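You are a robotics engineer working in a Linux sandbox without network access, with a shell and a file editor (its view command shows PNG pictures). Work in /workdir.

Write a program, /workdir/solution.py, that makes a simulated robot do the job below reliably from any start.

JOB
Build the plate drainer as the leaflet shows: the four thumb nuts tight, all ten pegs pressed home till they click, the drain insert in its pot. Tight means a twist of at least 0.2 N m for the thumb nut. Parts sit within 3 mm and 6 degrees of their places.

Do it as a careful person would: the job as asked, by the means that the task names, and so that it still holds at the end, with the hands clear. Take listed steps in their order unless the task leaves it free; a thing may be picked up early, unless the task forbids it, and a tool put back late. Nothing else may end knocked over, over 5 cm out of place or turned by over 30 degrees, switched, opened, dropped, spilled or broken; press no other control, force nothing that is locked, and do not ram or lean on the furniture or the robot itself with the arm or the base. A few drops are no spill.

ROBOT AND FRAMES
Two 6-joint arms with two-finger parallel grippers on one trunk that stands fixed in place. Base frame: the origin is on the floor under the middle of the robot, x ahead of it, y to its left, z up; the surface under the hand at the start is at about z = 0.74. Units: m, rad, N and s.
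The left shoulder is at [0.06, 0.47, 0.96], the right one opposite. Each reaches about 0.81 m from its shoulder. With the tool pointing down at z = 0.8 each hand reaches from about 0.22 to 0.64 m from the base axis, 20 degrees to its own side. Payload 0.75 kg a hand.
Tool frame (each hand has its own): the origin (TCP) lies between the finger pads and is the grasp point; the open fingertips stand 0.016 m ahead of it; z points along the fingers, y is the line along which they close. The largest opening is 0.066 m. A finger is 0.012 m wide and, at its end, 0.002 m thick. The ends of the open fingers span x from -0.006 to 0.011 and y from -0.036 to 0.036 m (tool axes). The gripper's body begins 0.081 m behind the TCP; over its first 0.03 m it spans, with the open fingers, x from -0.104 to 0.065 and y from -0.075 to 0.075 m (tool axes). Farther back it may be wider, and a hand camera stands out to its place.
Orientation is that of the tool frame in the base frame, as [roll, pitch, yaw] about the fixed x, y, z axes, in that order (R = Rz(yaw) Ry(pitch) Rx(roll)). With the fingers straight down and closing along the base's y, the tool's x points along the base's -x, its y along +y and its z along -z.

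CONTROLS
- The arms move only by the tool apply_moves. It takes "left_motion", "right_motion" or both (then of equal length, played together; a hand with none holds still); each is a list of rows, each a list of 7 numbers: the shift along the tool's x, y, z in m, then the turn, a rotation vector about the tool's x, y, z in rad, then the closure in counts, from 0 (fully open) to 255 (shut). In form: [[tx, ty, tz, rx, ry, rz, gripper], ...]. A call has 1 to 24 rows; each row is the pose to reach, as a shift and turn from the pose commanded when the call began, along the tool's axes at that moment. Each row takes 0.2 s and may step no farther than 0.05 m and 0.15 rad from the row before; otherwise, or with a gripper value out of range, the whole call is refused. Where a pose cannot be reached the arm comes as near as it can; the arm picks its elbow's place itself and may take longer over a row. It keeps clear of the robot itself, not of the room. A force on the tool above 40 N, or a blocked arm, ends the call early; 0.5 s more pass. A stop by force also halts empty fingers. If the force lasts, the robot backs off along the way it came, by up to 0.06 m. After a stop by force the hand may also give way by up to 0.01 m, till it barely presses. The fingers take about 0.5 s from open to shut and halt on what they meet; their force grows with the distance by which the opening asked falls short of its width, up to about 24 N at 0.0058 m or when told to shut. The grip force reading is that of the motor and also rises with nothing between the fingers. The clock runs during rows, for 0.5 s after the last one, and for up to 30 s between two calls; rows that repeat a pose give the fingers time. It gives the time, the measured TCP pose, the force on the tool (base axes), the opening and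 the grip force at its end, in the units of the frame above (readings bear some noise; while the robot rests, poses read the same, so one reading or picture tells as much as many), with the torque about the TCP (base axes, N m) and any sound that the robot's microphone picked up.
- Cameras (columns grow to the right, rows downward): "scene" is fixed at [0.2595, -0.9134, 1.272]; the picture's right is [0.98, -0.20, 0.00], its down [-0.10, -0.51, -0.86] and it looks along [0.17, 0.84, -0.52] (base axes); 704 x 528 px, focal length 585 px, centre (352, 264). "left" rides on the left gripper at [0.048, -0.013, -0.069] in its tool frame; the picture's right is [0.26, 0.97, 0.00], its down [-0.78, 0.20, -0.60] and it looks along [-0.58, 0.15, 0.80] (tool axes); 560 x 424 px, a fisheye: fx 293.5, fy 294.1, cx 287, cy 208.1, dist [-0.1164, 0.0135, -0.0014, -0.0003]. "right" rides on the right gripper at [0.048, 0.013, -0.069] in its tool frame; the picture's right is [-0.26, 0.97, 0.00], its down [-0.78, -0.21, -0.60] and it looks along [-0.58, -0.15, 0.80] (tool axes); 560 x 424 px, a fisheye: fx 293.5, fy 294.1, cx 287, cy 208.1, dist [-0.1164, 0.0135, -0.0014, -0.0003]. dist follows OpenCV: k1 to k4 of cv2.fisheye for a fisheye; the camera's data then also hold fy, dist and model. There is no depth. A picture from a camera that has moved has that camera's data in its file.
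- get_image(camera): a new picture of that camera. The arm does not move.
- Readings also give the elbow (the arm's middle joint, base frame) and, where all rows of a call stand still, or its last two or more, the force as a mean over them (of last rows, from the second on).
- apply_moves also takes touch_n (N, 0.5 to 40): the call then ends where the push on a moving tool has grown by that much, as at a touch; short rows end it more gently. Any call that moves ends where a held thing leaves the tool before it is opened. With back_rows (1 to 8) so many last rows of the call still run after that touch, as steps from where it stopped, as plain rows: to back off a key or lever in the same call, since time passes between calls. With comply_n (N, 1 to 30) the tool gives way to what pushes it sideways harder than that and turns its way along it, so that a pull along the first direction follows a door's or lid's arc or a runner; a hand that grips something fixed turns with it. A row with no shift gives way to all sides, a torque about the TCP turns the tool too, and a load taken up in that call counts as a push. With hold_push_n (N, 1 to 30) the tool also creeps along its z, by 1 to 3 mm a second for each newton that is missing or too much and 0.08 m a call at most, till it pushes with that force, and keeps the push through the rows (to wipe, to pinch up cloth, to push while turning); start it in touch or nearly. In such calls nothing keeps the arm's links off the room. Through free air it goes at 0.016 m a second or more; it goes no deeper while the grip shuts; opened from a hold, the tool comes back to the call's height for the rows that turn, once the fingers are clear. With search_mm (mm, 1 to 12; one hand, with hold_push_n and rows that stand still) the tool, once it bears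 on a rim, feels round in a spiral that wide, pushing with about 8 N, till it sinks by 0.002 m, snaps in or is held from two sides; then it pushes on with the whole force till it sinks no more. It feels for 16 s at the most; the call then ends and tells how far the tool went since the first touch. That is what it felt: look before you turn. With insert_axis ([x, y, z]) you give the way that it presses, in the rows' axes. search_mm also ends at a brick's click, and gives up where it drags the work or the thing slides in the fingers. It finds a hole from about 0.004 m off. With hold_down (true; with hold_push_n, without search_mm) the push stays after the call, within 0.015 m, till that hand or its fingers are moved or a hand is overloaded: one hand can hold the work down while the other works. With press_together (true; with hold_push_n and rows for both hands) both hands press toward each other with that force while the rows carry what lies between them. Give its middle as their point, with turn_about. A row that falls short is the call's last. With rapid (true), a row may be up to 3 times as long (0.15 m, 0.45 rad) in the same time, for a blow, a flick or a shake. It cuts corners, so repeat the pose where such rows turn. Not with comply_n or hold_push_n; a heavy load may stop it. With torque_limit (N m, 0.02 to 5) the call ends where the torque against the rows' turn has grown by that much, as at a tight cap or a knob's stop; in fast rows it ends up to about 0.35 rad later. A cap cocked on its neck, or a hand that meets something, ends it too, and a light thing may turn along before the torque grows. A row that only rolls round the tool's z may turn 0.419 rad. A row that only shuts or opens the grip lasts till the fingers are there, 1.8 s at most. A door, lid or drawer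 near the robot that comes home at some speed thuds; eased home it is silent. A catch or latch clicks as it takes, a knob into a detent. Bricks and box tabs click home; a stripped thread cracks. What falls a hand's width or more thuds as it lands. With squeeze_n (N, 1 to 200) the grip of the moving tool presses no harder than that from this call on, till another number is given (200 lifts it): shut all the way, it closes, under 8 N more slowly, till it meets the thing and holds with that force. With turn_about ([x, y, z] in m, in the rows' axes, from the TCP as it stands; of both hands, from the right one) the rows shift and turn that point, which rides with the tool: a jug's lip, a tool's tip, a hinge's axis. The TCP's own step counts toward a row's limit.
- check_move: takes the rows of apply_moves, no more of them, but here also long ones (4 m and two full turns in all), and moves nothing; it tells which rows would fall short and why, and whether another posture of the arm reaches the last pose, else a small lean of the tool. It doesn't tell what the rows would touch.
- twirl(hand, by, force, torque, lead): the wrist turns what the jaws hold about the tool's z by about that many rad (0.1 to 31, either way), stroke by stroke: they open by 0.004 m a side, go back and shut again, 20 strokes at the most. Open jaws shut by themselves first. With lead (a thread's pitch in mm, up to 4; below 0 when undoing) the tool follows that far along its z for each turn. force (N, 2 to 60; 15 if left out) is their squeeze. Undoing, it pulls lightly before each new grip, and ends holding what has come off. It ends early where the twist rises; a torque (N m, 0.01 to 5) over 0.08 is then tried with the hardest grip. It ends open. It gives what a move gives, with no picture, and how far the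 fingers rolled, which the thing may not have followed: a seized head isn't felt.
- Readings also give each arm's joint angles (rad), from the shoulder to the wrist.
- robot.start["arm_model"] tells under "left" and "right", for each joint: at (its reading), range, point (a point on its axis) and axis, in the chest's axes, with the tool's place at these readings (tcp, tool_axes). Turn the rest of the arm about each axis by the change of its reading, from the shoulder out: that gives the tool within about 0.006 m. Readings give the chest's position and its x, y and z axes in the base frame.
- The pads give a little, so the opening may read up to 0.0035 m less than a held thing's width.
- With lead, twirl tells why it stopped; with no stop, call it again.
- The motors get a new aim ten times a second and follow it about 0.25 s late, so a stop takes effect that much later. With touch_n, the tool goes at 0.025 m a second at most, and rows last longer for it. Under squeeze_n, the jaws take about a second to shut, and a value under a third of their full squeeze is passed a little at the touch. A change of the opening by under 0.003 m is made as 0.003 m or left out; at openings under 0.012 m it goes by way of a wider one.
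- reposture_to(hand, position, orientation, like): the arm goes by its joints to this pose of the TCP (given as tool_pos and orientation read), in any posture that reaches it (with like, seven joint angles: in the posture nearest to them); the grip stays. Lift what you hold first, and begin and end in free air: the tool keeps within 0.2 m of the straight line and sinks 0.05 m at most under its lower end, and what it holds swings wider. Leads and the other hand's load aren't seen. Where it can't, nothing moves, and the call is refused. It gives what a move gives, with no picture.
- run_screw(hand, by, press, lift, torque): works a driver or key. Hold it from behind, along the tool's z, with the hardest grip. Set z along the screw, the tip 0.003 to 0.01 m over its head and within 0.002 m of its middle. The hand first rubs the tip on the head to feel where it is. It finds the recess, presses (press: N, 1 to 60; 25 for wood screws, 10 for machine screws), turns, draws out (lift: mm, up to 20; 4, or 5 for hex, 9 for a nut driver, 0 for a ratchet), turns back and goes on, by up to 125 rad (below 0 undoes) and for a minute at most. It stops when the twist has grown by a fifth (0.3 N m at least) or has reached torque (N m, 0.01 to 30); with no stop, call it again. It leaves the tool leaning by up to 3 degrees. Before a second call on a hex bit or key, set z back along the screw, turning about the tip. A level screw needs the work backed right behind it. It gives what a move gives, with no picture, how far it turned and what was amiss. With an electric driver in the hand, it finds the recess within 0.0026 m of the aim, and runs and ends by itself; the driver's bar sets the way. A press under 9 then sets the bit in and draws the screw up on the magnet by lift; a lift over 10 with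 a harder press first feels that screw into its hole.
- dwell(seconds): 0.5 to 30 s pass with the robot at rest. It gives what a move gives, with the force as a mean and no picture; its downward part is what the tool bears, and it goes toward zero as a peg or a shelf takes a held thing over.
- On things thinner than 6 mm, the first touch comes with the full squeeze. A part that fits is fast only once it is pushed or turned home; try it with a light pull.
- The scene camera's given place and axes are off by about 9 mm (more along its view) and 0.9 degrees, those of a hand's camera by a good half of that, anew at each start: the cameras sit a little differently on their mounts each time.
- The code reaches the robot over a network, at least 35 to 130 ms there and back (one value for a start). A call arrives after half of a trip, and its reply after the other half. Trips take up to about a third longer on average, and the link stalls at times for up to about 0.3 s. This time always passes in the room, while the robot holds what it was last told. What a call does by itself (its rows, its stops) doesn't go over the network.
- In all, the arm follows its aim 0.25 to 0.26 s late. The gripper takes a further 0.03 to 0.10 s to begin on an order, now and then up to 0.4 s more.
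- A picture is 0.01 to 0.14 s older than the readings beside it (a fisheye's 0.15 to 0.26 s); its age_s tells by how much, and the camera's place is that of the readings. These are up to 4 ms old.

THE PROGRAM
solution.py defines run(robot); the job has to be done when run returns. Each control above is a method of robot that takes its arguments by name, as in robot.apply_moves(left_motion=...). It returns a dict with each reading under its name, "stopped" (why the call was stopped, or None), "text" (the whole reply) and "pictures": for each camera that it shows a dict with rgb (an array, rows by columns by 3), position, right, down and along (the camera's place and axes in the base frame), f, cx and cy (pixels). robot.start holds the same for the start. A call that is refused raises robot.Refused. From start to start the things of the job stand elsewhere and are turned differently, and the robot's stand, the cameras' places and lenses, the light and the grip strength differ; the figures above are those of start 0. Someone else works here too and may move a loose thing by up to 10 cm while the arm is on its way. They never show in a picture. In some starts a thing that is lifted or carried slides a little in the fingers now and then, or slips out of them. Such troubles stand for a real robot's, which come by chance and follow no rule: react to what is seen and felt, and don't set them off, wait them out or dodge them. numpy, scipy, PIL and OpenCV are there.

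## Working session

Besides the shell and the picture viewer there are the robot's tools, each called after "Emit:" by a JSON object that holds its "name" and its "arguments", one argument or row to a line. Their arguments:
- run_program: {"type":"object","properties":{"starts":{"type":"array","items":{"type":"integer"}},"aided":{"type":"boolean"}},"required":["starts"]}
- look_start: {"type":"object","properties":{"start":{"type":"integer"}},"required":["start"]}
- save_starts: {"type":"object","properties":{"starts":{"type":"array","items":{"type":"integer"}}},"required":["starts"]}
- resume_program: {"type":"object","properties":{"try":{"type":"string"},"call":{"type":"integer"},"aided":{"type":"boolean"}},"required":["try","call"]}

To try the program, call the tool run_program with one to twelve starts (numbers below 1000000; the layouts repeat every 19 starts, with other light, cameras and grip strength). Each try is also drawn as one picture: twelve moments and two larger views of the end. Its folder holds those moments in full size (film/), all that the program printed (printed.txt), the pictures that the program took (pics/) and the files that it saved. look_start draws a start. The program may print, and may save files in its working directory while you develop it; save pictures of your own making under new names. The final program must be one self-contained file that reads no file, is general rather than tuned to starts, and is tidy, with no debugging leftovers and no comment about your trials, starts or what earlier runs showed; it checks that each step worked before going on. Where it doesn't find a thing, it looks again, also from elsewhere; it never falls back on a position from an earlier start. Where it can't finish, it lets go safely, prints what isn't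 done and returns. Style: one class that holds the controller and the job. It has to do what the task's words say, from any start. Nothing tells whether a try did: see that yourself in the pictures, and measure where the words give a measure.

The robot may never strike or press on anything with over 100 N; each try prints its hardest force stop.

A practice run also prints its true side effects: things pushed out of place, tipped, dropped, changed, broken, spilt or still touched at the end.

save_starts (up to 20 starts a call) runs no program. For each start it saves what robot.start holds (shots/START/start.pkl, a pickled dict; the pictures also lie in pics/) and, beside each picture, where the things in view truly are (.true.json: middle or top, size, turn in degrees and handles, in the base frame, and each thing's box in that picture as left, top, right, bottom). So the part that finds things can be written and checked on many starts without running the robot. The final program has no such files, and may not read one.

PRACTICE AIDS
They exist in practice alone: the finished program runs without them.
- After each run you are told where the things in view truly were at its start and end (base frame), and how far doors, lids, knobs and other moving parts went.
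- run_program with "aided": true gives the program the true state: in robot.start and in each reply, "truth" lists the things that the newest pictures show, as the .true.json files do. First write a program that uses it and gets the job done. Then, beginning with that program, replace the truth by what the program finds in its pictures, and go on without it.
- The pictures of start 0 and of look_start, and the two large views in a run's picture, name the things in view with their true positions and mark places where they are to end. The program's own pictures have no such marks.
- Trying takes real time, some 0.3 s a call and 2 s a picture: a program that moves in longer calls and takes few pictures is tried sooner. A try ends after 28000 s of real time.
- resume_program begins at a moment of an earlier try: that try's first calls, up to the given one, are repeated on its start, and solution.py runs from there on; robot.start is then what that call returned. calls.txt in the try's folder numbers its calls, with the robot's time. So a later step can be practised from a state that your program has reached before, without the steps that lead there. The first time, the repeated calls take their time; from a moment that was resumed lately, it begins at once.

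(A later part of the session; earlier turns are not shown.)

View /workdir/v/a.png

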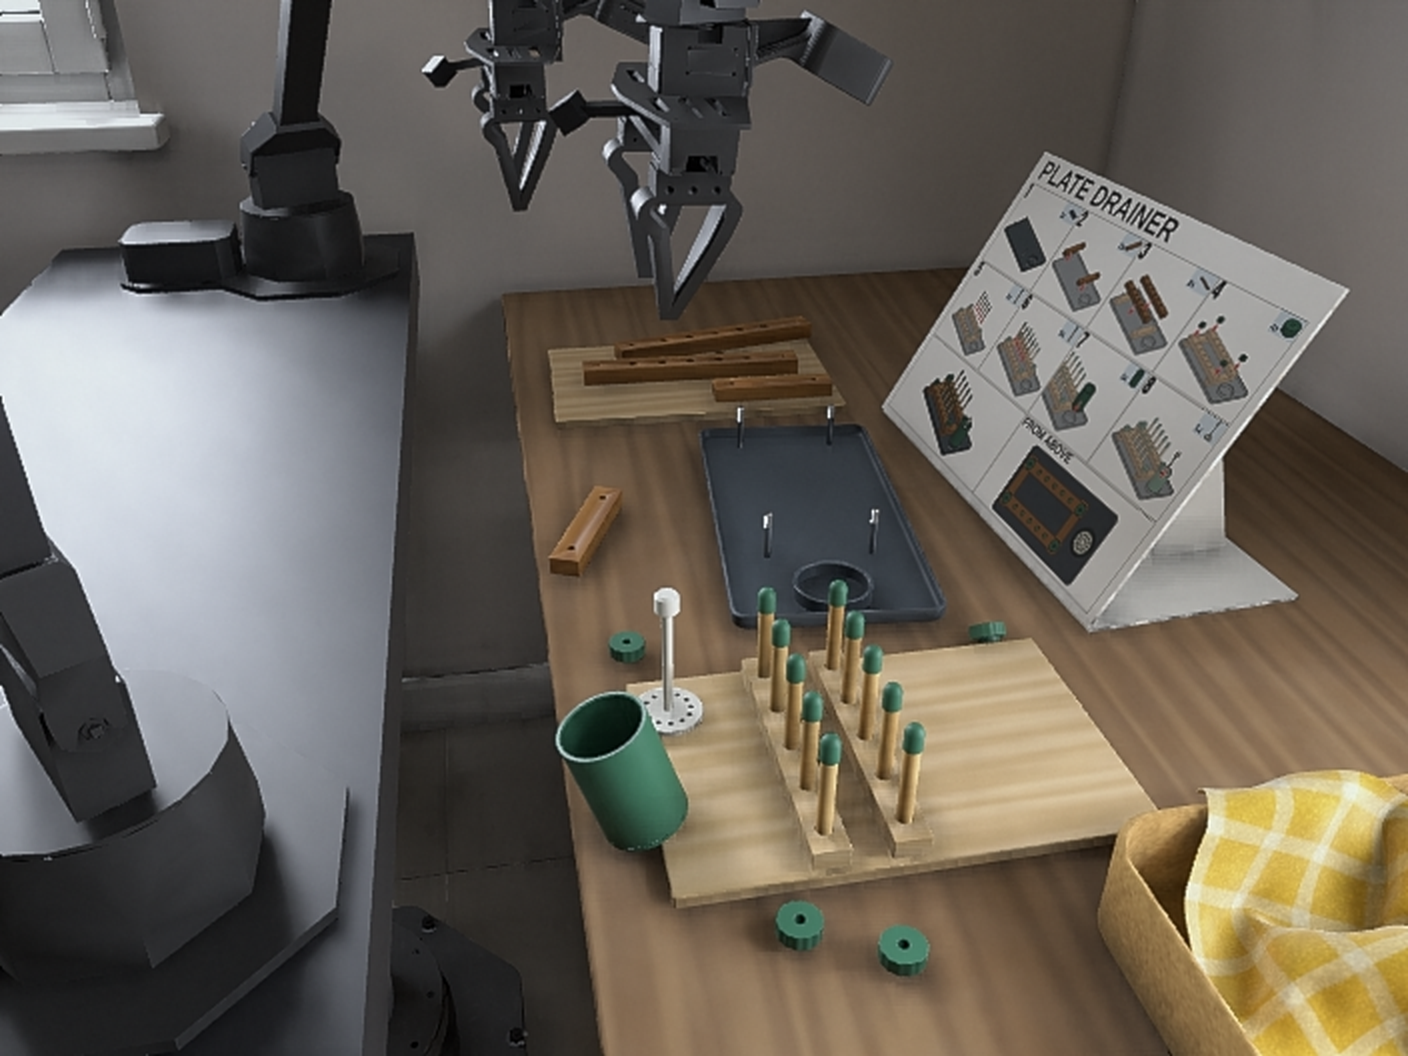

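View /workdir/v/b.png

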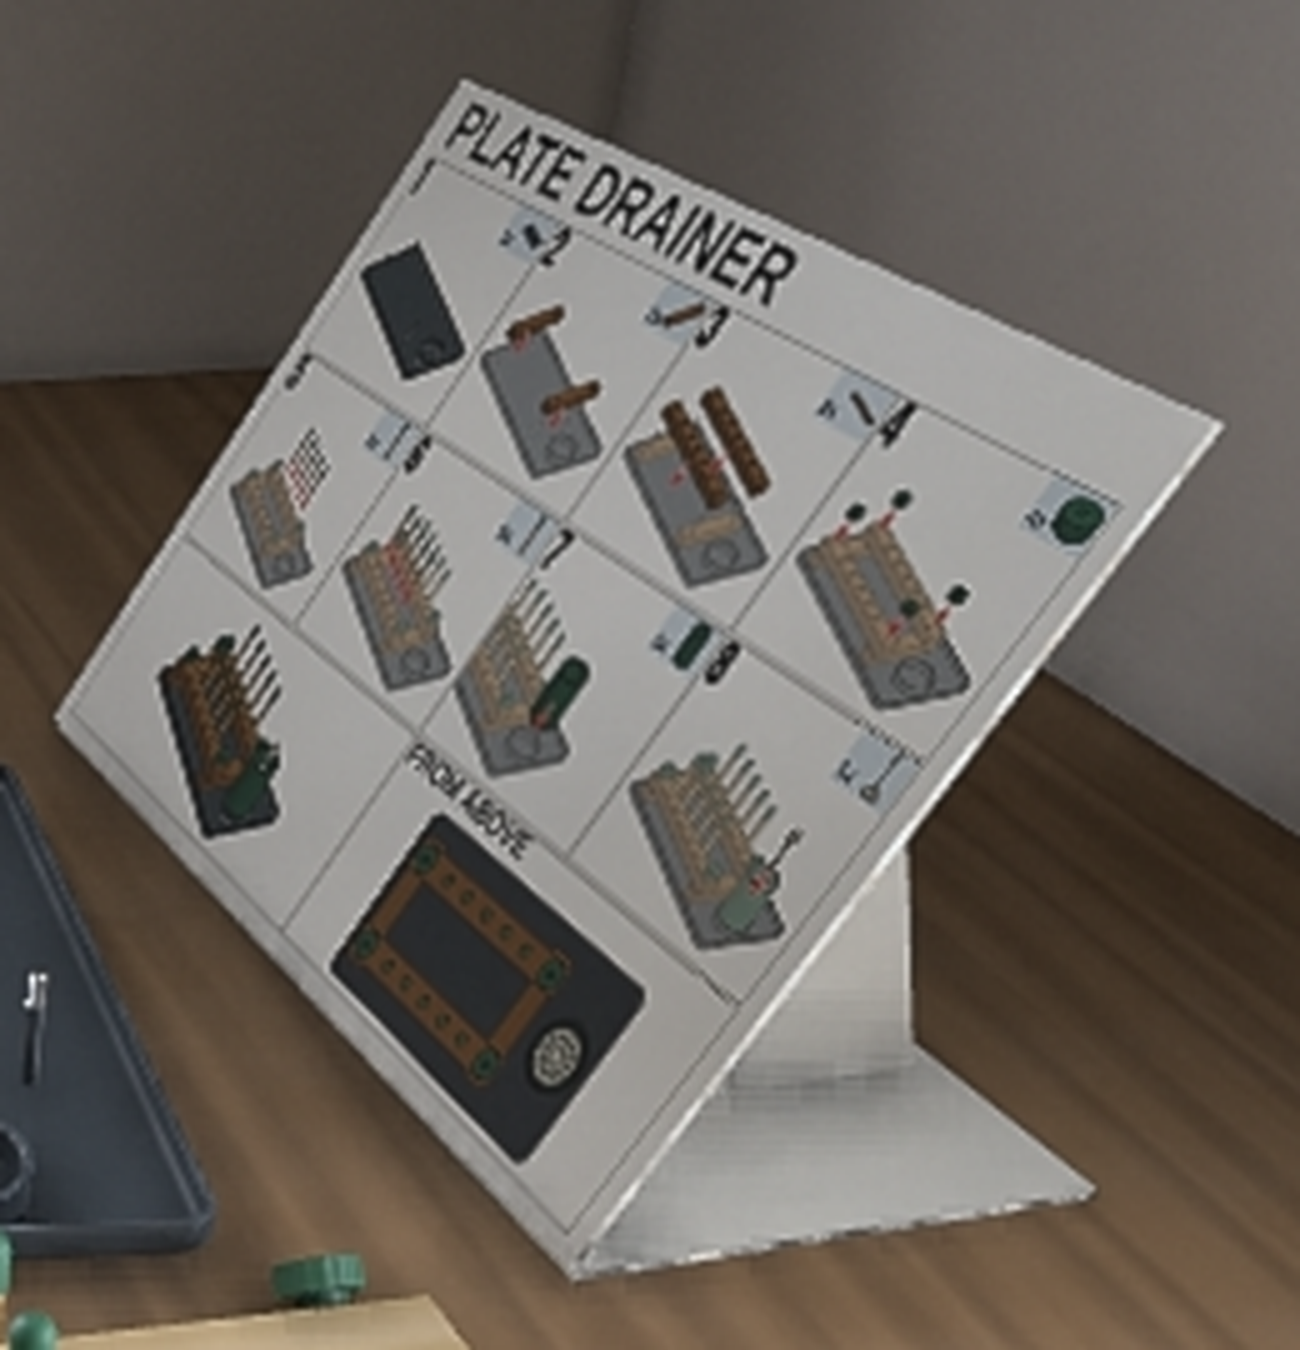

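```bash
cd /workdir; python3 - <<'E'
from PIL import Image, ImageDraw
for g in range(5):
    W=Image.new('RGB',(1408,1056))
    for i in range(4):
        s=g*4+i
        if s>18: break
        im=Image.open(f'shots/{s}/pics/000_scene.png'); ImageDraw.Draw(im).text((5,5),str(s),fill='yellow',font_size=24)
        W.paste(im,((i%2)*704,(i//2)*528))
    W.save(f'v/g{g}.png')
E
```

```text
(no output)
```

View /workdir/v/g0.png

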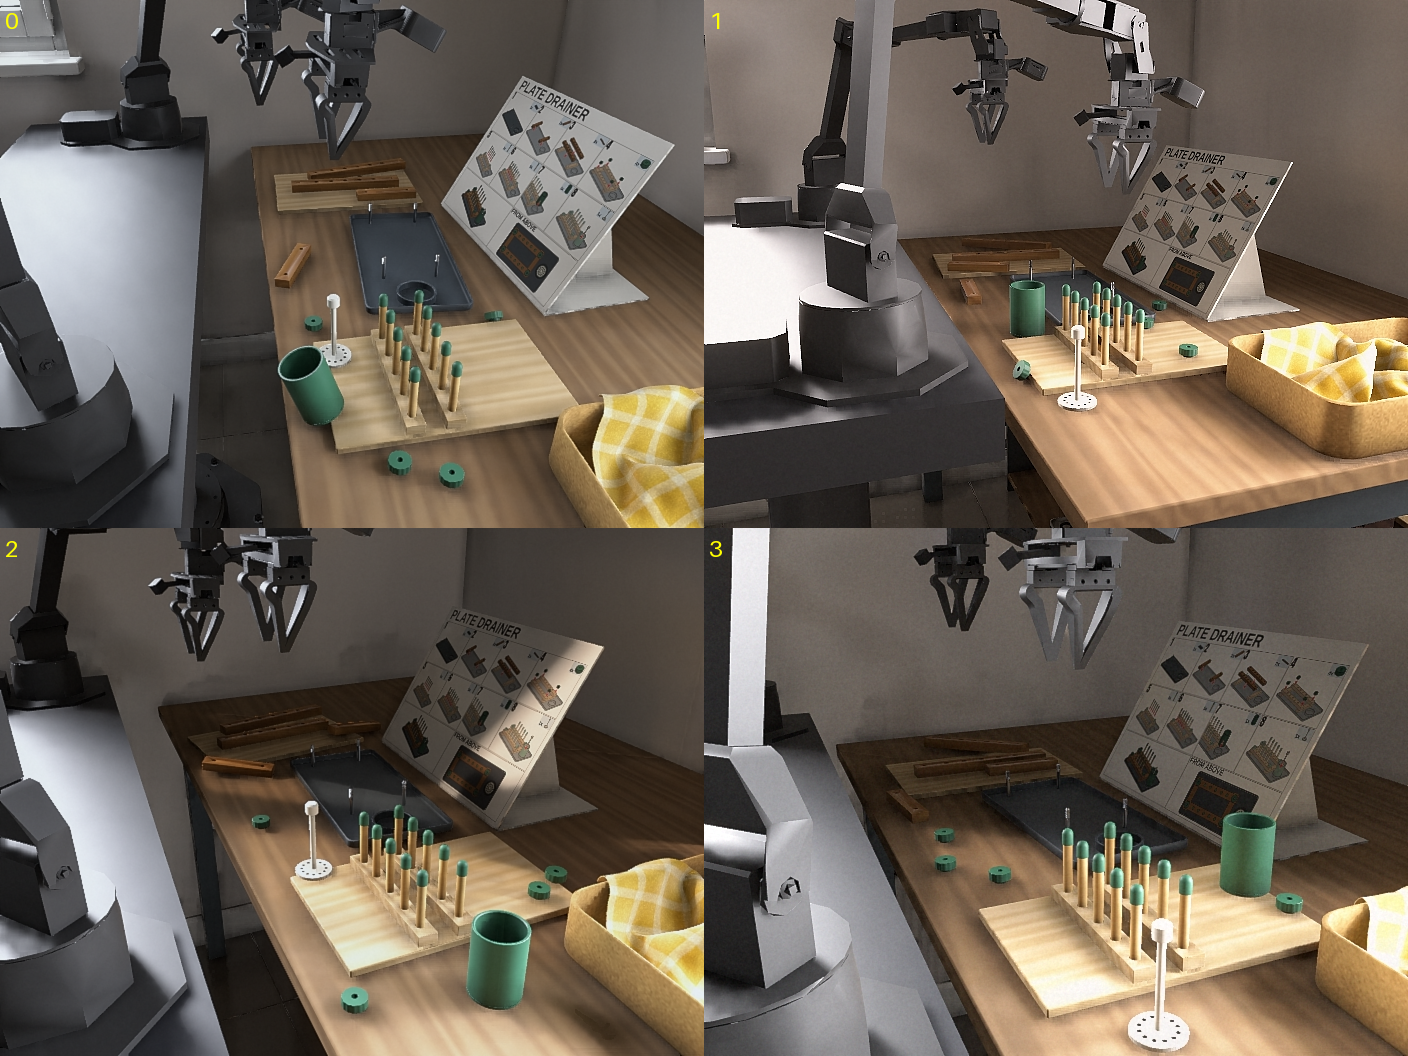

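View /workdir/v/g1.png

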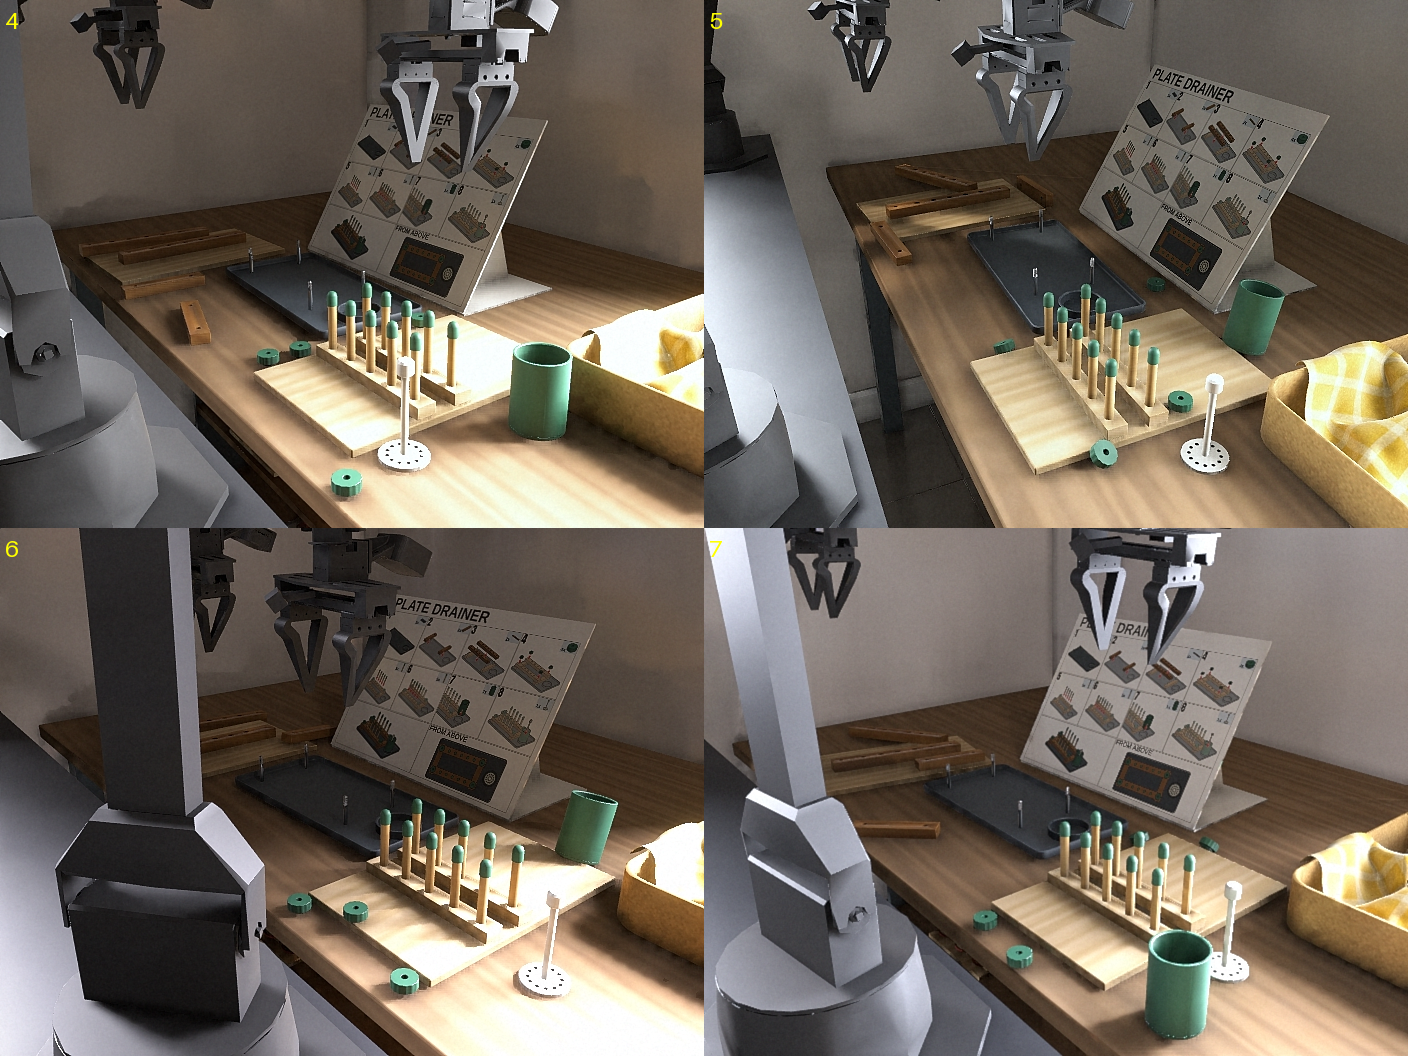

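View /workdir/v/g2.png

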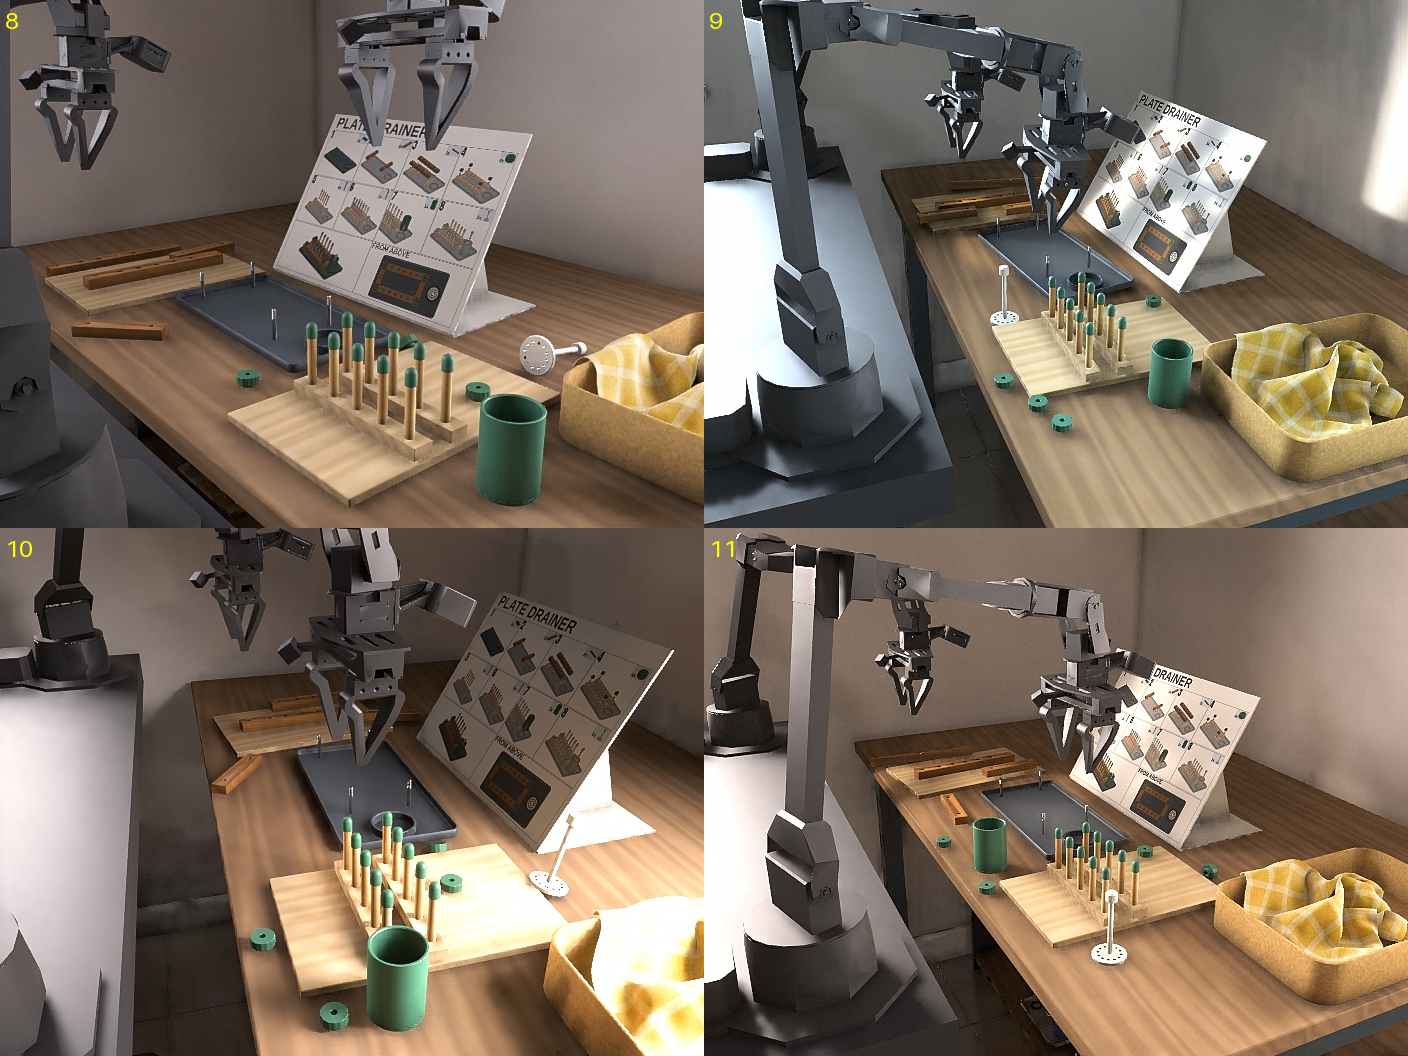

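View /workdir/v/g3.png

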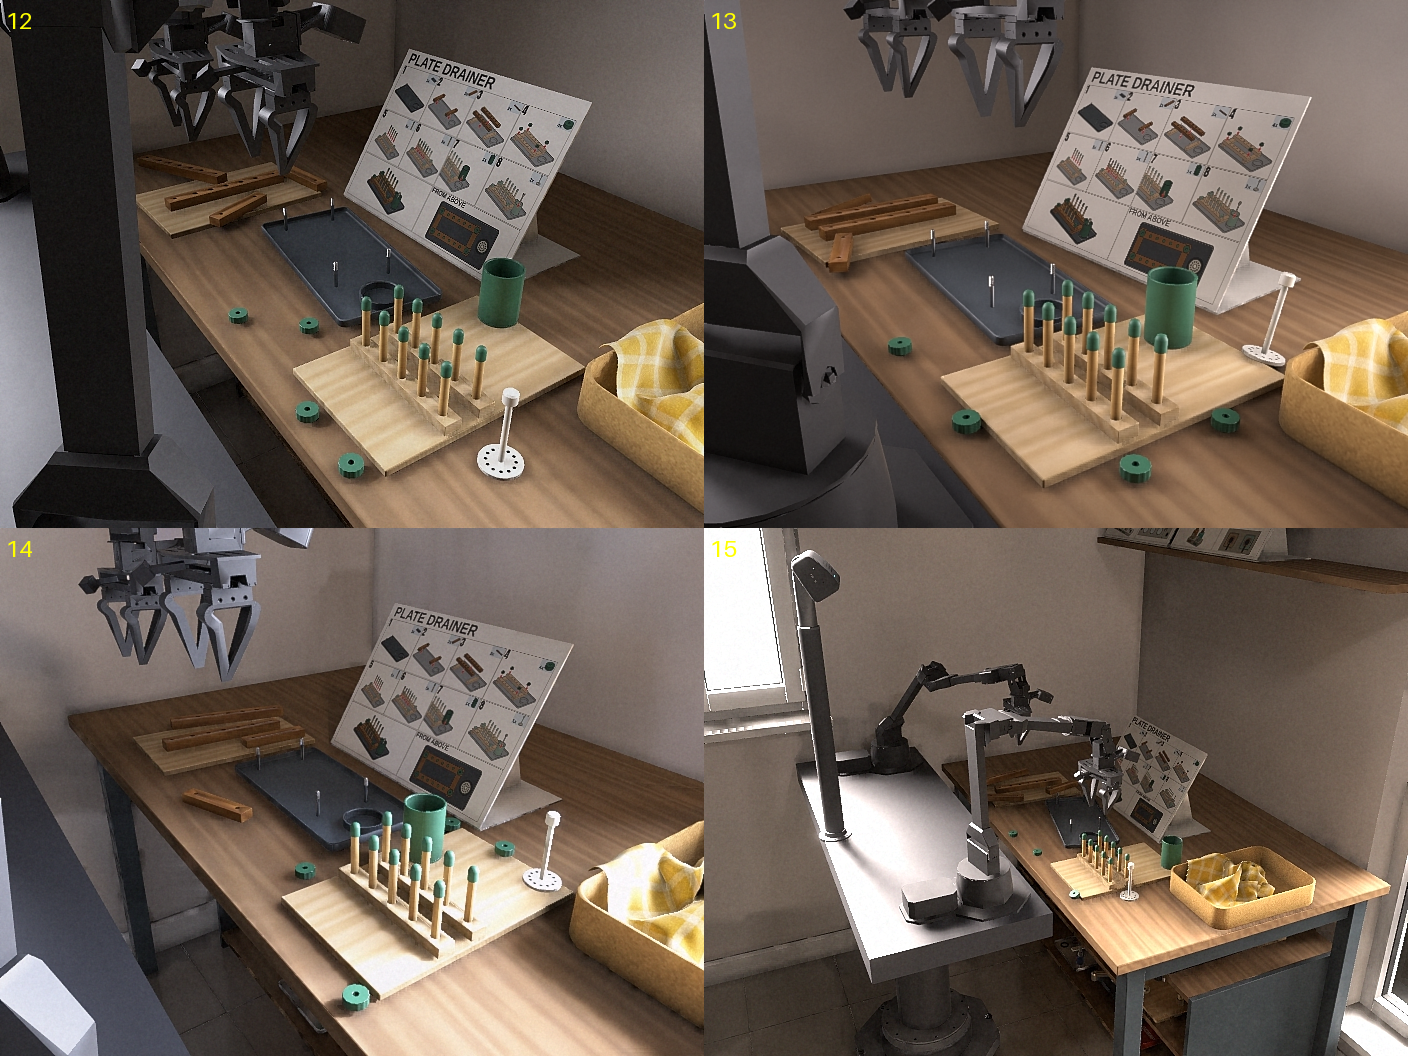

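View /workdir/v/g4.png

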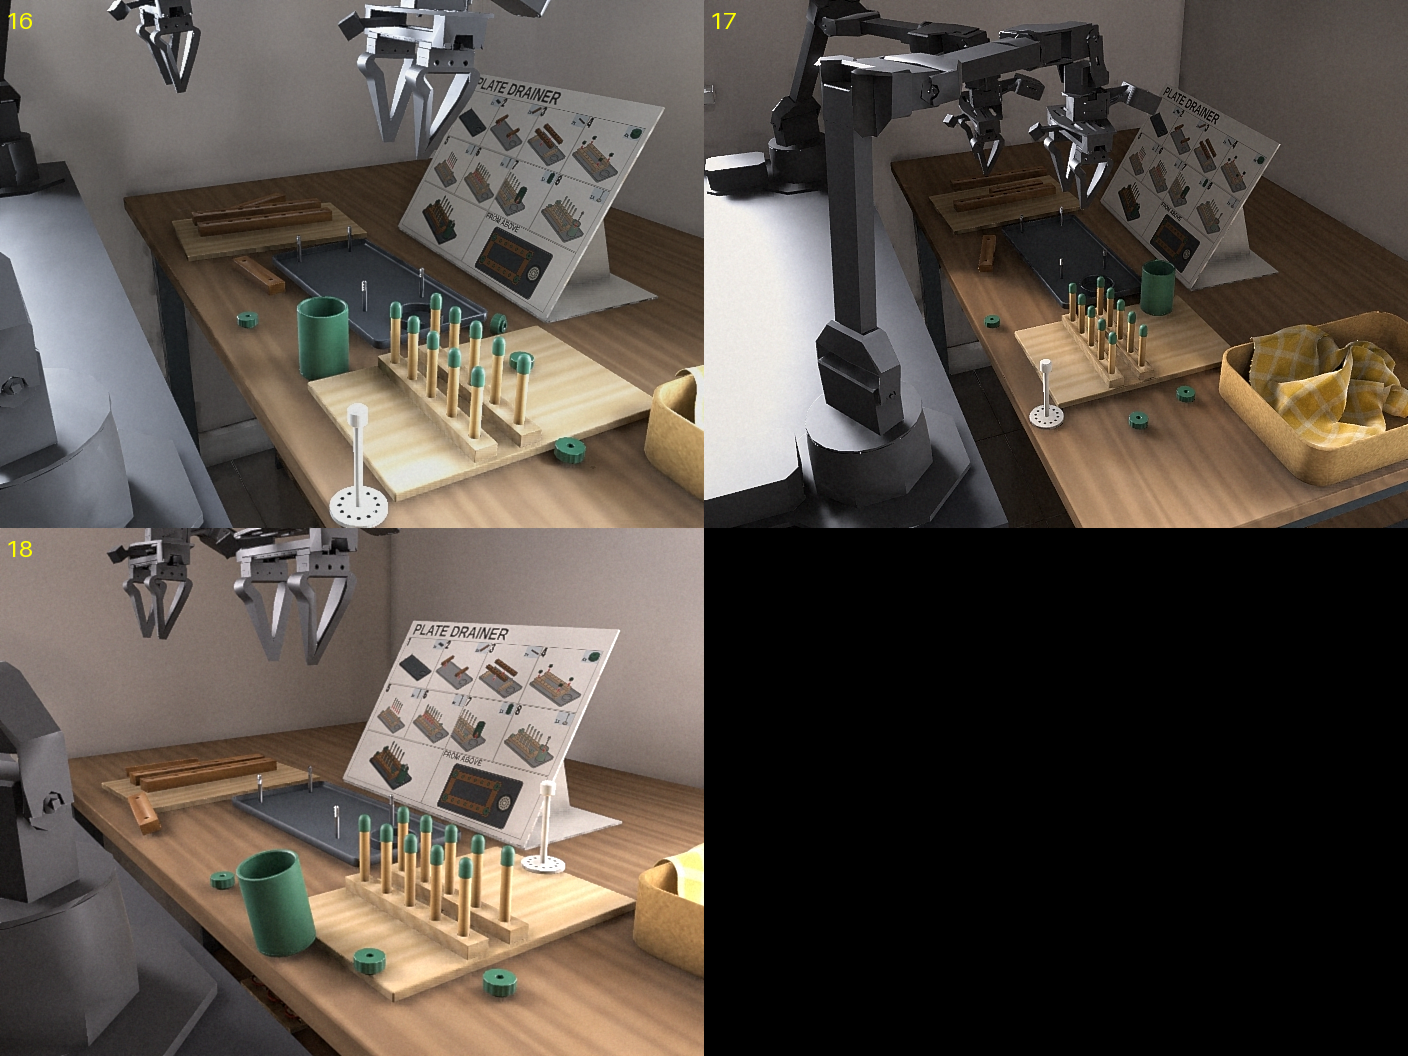

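```bash
cd /workdir; cat > solution.py <<'E'
import numpy as np, time, pickle
def run(robot):
    print([a for a in dir(robot) if not a.startswith('_')])
    print(robot.start.keys())
    print(robot.start.get('truth'))
    t=time.time()
    r=robot.apply_moves(right_motion=[[0,0,0.02*i,0,0,0,0] for i in range(1,4)])
    print('wall',time.time()-t); print(r['text']); print(r.keys(), r['pictures'].keys())
    t=time.time()
    r=robot.get_image(camera='right')
    print('wall',time.time()-t); print(r['text']); print(r.keys(), r['pictures'].keys())
    print(r.get('truth'))
    t=time.time()
    r=robot.dwell(seconds=0.5)
    print('wall',time.time()-t); print(r['text']); print(r.keys(), r['pictures'].keys())
    t=time.time()
    r=robot.check_move(right_motion=[[-0.5,0,0.1,0,0,0,0]])
    print('wall',time.time()-t); print(r['text']); print(r.keys())
    t=time.time()
    r=robot.apply_moves(right_motion=[[0,0,0,0,0,0,255]],left_motion=[[0,0,0,0,0,0,128]])
    print('wall',time.time()-t); print(r['text']); print(r.keys(), r['pictures'].keys())
    r=robot.get_image(camera='right')
    r=robot.get_image(camera='left')
    r=robot.get_image(camera='scene')
E
```

```text
(no output)
```

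Emit:
{"name": "run_program", "arguments": {
  "starts": [0],
  "aided": true
}}

```text
start 0: the program ran to its end; ended at 5 s after 8 calls; force stops 0; side effects: none; picture: runs/002_start0/film.png
truly, at the start (base frame, m): drainer base middle [0.523, -0.039, 0.764], turned -96.0 degrees; short bearer middle [0.327, -0.031, 0.748], turned 66.0 degrees; peg rail middle [0.477, 0.285, 0.759], turned -2.0 degrees; short bearer middle [0.554, 0.216, 0.758], turned -2.0 degrees; peg rail middle [0.52, 0.363, 0.759], turned 11.0 degrees; cutlery pot middle [0.312, -0.386, 0.786], turned 99.0 degrees; drain insert middle [0.354, -0.294, 0.8], turned 57.0 degrees; thumb nut middle [0.447, -0.513, 0.747], turned -42.0 degrees; thumb nut middle [0.337, -0.21, 0.747], turned -84.0 degrees; thumb nut middle [0.608, -0.245, 0.751], turned -2.0 degrees; thumb nut middle [0.396, -0.486, 0.747], turned 95.0 degrees; plate peg middle [0.425, -0.279, 0.792], turned -90.0 degrees; plate peg middle [0.425, -0.317, 0.792], turned -90.0 degrees; plate peg middle [0.425, -0.355, 0.792], turned -90.0 degrees; plate peg middle [0.425, -0.393, 0.792], turned -90.0 degrees; plate peg middle [0.425, -0.431, 0.792], turned -90.0 degrees
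truly, at the end (base frame, m): drainer base middle [0.523, -0.039, 0.764], turned -96.0 degrees; short bearer middle [0.327, -0.031, 0.748], turned 66.0 degrees; peg rail middle [0.477, 0.285, 0.759], turned -2.0 degrees; short bearer middle [0.554, 0.216, 0.758], turned -2.0 degrees; peg rail middle [0.52, 0.363, 0.759], turned 11.0 degrees; cutlery pot middle [0.312, -0.386, 0.786], turned 99.0 degrees; drain insert middle [0.354, -0.294, 0.8], turned 57.0 degrees; thumb nut middle [0.447, -0.513, 0.747], turned -42.0 degrees; thumb nut middle [0.337, -0.21, 0.747], turned -84.0 degrees; thumb nut middle [0.608, -0.245, 0.751], turned -2.0 degrees; thumb nut middle [0.396, -0.486, 0.747], turned 95.0 degrees; plate peg middle [0.425, -0.279, 0.792], turned -90.0 degrees; plate peg middle [0.425, -0.317, 0.792], turned -90.0 degrees; plate peg middle [0.425, -0.355, 0.792], turned -90.0 degrees; plate peg middle [0.425, -0.393, 0.792], turned -90.0 degrees; plate peg middle [0.425, -0.431, 0.792], turned -90.0 degrees
-0.11, 0.24, 0.01]
right_grip_width: 0.0659
right_grasp_force: 0.1
right_joint angles: [0.572, -0.002, 0.0, 1.759, -0.002, 1.382, 0.569]
right_elbow: [0.1099, -0.4379, 1.2602]
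chest position: [0.0001, -0.0001, 0.9599]
chest axes: [[1.0, 0.0, 0.0], [0.0, 1.0, 0.0], [0.0, 0.0, 1.0]]
dict_keys(['stopped', 'text', 'time_s', 'left_tool_pos', 'left_orientation', 'left_wrist_force', 'left_mean force', 'left_ft_torque', 'left_grip_width', 'left_grasp_force', 'left_joint angles', 'left_elbow', 'right_tool_pos', 'right_orientation', 'right_wrist_force', 'right_mean force', 'right_ft_torque', 'right_grip_width', 'right_grasp_force', 'right_joint angles', 'right_elbow', 'chest position', 'chest axes', 'truth', 'pictures']) dict_keys([])
wall 0.3748311996459961
right hand would fall short: row 1 (row 1: the arm is stretched; short by 0.262 m and 0.0 rad; no clear posture reaches the last pose from here)
dict_keys(['stopped', 'text', 'right hand would fall short', 'truth', 'pictures'])
wall 0.9420595169067383
time_s: 4.0
left_tool_pos: [0.2893, 0.0147, 1.0408]
left_orientation: [3.13, -0.003, 3.141]
left_wrist_force: [-1.3, 5.9, -4.0]
left_mean force: [-3.3, 7.47, -4.33]
left_ft_torque: [-0.07, 0.02, -0.03]
left_grip_width: 0.0329
left_grasp_force: 0.0
left_joint angles: [1.105, 0.609, 0.0, 0.73, -0.002, 1.815, 1.103]
left_elbow: [0.1589, 0.273, 1.172]
right_tool_pos: [0.3577, -0.2786, 1.0027]
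right_orientation: [-3.142, 0.002, -3.138]
right_wrist_force: [-2.3, -1.3, 0.2]
right_mean force: [-0.74, -0.76, 1.25]
right_ft_torque: [0.15, -0.19, -0.01]
right_grip_width: 0.0
right_grasp_force: 18.7
right_joint angles: [0.572, 0.0, 0.0, 1.765, -0.002, 1.377, 0.569]
right_elbow: [0.1099, -0.4379, 1.2602]
left joints allow a turn about the tool's z of: [4.014, -1.92]
right joints allow a turn about the tool's z of: [2.443, -3.491]
chest position: [0.0001, -0.0001, 0.9599]
chest axes: [[1.0, 0.0, 0.0], [0.0, 1.0, 0.0], [0.0, 0.0, 1.0]]
dict_keys(['stopped', 'text', 'time_s', 'left_tool_pos', 'left_orientation', 'left_wrist_force', 'left_mean force', 'left_ft_torque', 'left_grip_width', 'left_grasp_force', 'left_joint angles', 'left_elbow', 'right_tool_pos', 'right_orientation', 'right_wrist_force', 'right_mean force', 'right_ft_torque', 'right_grip_width', 'right_grasp_force', 'right_joint angles', 'right_elbow', "left joints allow a turn about the tool's z of", "right joints allow a turn about the tool's z of", 'chest position', 'chest axes', 'truth', 'pictures']) dict_keys([])
```

```bash
cd /workdir; ls -R runs | head -60; cat runs/002_start0/calls.txt; cut -c1-600 runs/002_start0/printed.txt | grep -v "^left_\|^right_" | head -60
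```

```text
runs:
002_start0

runs/002_start0:
calls.txt
film
film.png
pics
printed.txt
solution.py

runs/002_start0/film:
00_0s.png
01_0s.png
02_0s.png
03_4s.png
04_4s.png
05_4s.png
06_4s.png
07_4s.png
08_4s.png
09_5s.png
10_5s.png
11_5s.png

runs/002_start0/pics:
000_left.json
000_left.png
000_right.json
000_right.png
000_scene.json
000_scene.png
002_right.json
002_right.png
006_right.json
006_right.png
007_left.json
007_left.png
008_scene.json
008_scene.png
1 1.2 s apply_moves
2 1.4 s get_image
3 2.6 s dwell
4 2.7 s check_move
5 4.0 s apply_moves
6 4.1 s get_image
7 4.3 s get_image
8 4.4 s get_image
['Refused', 'start']
dict_keys(['stopped', 'text', 'time_s', 'left_tool_pos', 'left_orientation', 'left_wrist_force', 'left_ft_torque', 'left_grip_width', 'left_grasp_force', 'left_joint angles', 'left_elbow', 'right_tool_pos', 'right_orientation', 'right_wrist_force', 'right_ft_torque', 'right_grip_width', 'right_grasp_force', 'right_joint angles', 'right_elbow', 'chest position', 'chest axes', 'truth', 'pictures', 'arm_model'])
[{'name': 'drainer base', 'centre': [0.523, -0.039, 0.764], 'size': [0.335, 0.17, 0.049], 'yaw': -96.0, 'tilt': 0, 'foot_top_z': [0.74, 0.789]}, {'name': 'short bearer', 'centre': [0.327, -0.031, 0.748], 'size': [0.128, 0.026, 0.016], 'yaw': 66.0, 'tilt': 0, 'foot_top_z': [0.74, 0.756]}, {'name': 'peg rail', 'centre': [0.477, 0.285, 0.759], 'size': [0.24, 0.028, 0.018], 'yaw': -2.0, 'tilt': 0, 'foot_top_z': [0.75, 0.768]}, {'name': 'short bearer', 'centre': [0.554, 0.216, 0.758], 'size': [0.128, 0.026, 0.016], 'yaw': -2.0, 'tilt': 0, 'foot_top_z': [0.75, 0.766]}, {'name': 'peg rail', 'centre':
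wall 1.010375738143921
time_s: 1.2
right joints allow a turn about the tool's z of: [2.443, -3.491]
chest position: [0.0001, -0.0001, 0.9599]
chest axes: [[1.0, 0.0, 0.0], [0.0, 1.0, 0.0], [0.0, 0.0, 1.0]]
dict_keys(['stopped', 'text', 'time_s', 'left_tool_pos', 'left_orientation', 'left_wrist_force', 'left_ft_torque', 'left_grip_width', 'left_grasp_force', 'left_joint angles', 'left_elbow', 'right_tool_pos', 'right_orientation', 'right_wrist_force', 'right_ft_torque', 'right_grip_width', 'right_grasp_force', 'right_joint angles', 'right_elbow', "right joints allow a turn about the tool's z of", 'chest position', 'chest axes', 'truth', 'pictures']) dict_keys([])
wall 1.6296281814575195
taken
dict_keys(['stopped', 'text', 'taken', 'truth', 'pictures']) dict_keys(['right'])
[{'name': 'drainer base', 'centre': [0.523, -0.039, 0.764], 'size': [0.335, 0.17, 0.049], 'yaw': -96.0, 'tilt': 0, 'foot_top_z': [0.74, 0.789]}, {'name': 'short bearer', 'centre': [0.327, -0.031, 0.748], 'size': [0.128, 0.026, 0.016], 'yaw': 66.0, 'tilt': 0, 'foot_top_z': [0.74, 0.756]}, {'name': 'peg rail', 'centre': [0.477, 0.285, 0.759], 'size': [0.24, 0.028, 0.018], 'yaw': -2.0, 'tilt': 0, 'foot_top_z': [0.75, 0.768]}, {'name': 'short bearer', 'centre': [0.554, 0.216, 0.758], 'size': [0.128, 0.026, 0.016], 'yaw': -2.0, 'tilt': 0, 'foot_top_z': [0.75, 0.766]}, {'name': 'peg rail', 'centre':
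wall 1.0790553092956543
time_s: 2.6
chest position: [0.0001, -0.0001, 0.9599]
chest axes: [[1.0, 0.0, 0.0], [0.0, 1.0, 0.0], [0.0, 0.0, 1.0]]
dict_keys(['stopped', 'text', 'time_s', 'left_tool_pos', 'left_orientation', 'left_wrist_force', 'left_mean force', 'left_ft_torque', 'left_grip_width', 'left_grasp_force', 'left_joint angles', 'left_elbow', 'right_tool_pos', 'right_orientation', 'right_wrist_force', 'right_mean force', 'right_ft_torque', 'right_grip_width', 'right_grasp_force', 'right_joint angles', 'right_elbow', 'chest position', 'chest axes', 'truth', 'pictures']) dict_keys([])
wall 0.3748311996459961
right hand would fall short: row 1 (row 1: the arm is stretched; short by 0.262 m and 0.0 rad; no clear posture reaches the last pose from here)
dict_keys(['stopped', 'text', 'right hand would fall short', 'truth', 'pictures'])
wall 0.9420595169067383
time_s: 4.0
left joints allow a turn about the tool's z of: [4.014, -1.92]
right joints allow a turn about the tool's z of: [2.443, -3.491]
chest position: [0.0001, -0.0001, 0.9599]
chest axes: [[1.0, 0.0, 0.0], [0.0, 1.0, 0.0], [0.0, 0.0, 1.0]]
dict_keys(['stopped', 'text', 'time_s', 'left_tool_pos', 'left_orientation', 'left_wrist_force', 'left_mean force', 'left_ft_torque', 'left_grip_width', 'left_grasp_force', 'left_joint angles', 'left_elbow', 'right_tool_pos', 'right_orientation', 'right_wrist_force', 'right_mean force', 'right_ft_torque', 'right_grip_width', 'right_grasp_force', 'right_joint angles', 'right_elbow', "left joints allow a turn about the tool's z of", "right joints allow a turn about the tool's z of", 'chest position', 'chest axes', 'truth', 'pictures']) dict_keys([])
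```

View /workdir/runs/002_start0/film.png

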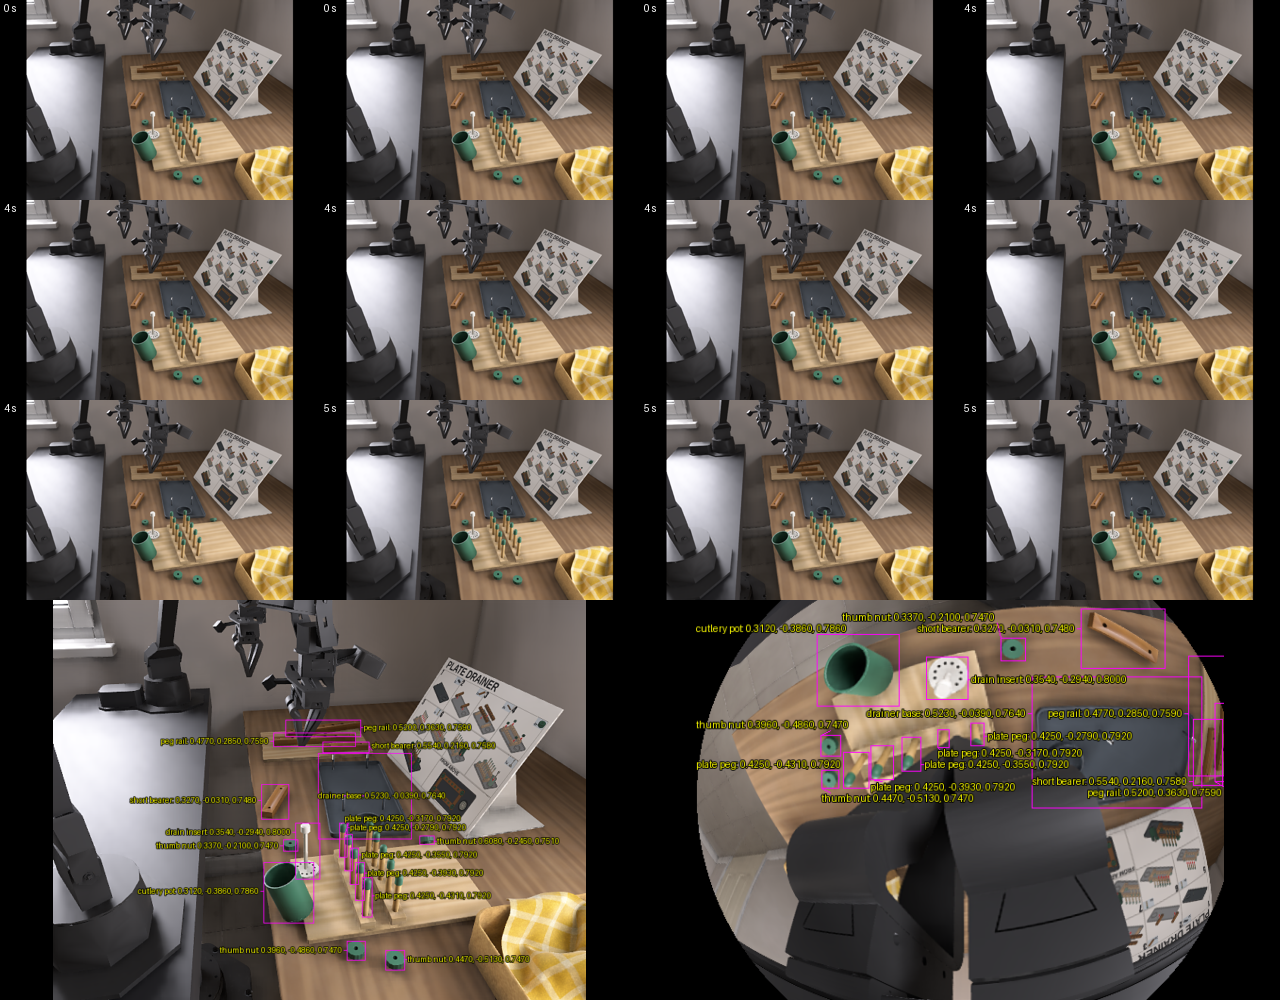

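```bash
cd /workdir; cat > solution.py <<'E'
import numpy as np, time, os
def run(robot):
    t0=time.time(); print('begin',t0%10000, os.getcwd())
    t=time.time(); r=robot.dwell(seconds=20); print('dwell20',time.time()-t)
    t=time.time(); r=robot.apply_moves(right_motion=[[0,0,0.002*i,0,0,0,0] for i in range(1,25)]); print('24 rows',time.time()-t, r['time_s'])
    for i in range(3):
        t=time.time(); r=robot.get_image(camera='right'); print('img',time.time()-t)
    t=time.time(); r=robot.get_image(camera='scene'); print('scene',time.time()-t)
    t=time.time(); a=np.random.rand(1000,1000); b=a@a; print('mm',time.time()-t)
    print('end',time.time()%10000)
E
```

```text
(no output)
```

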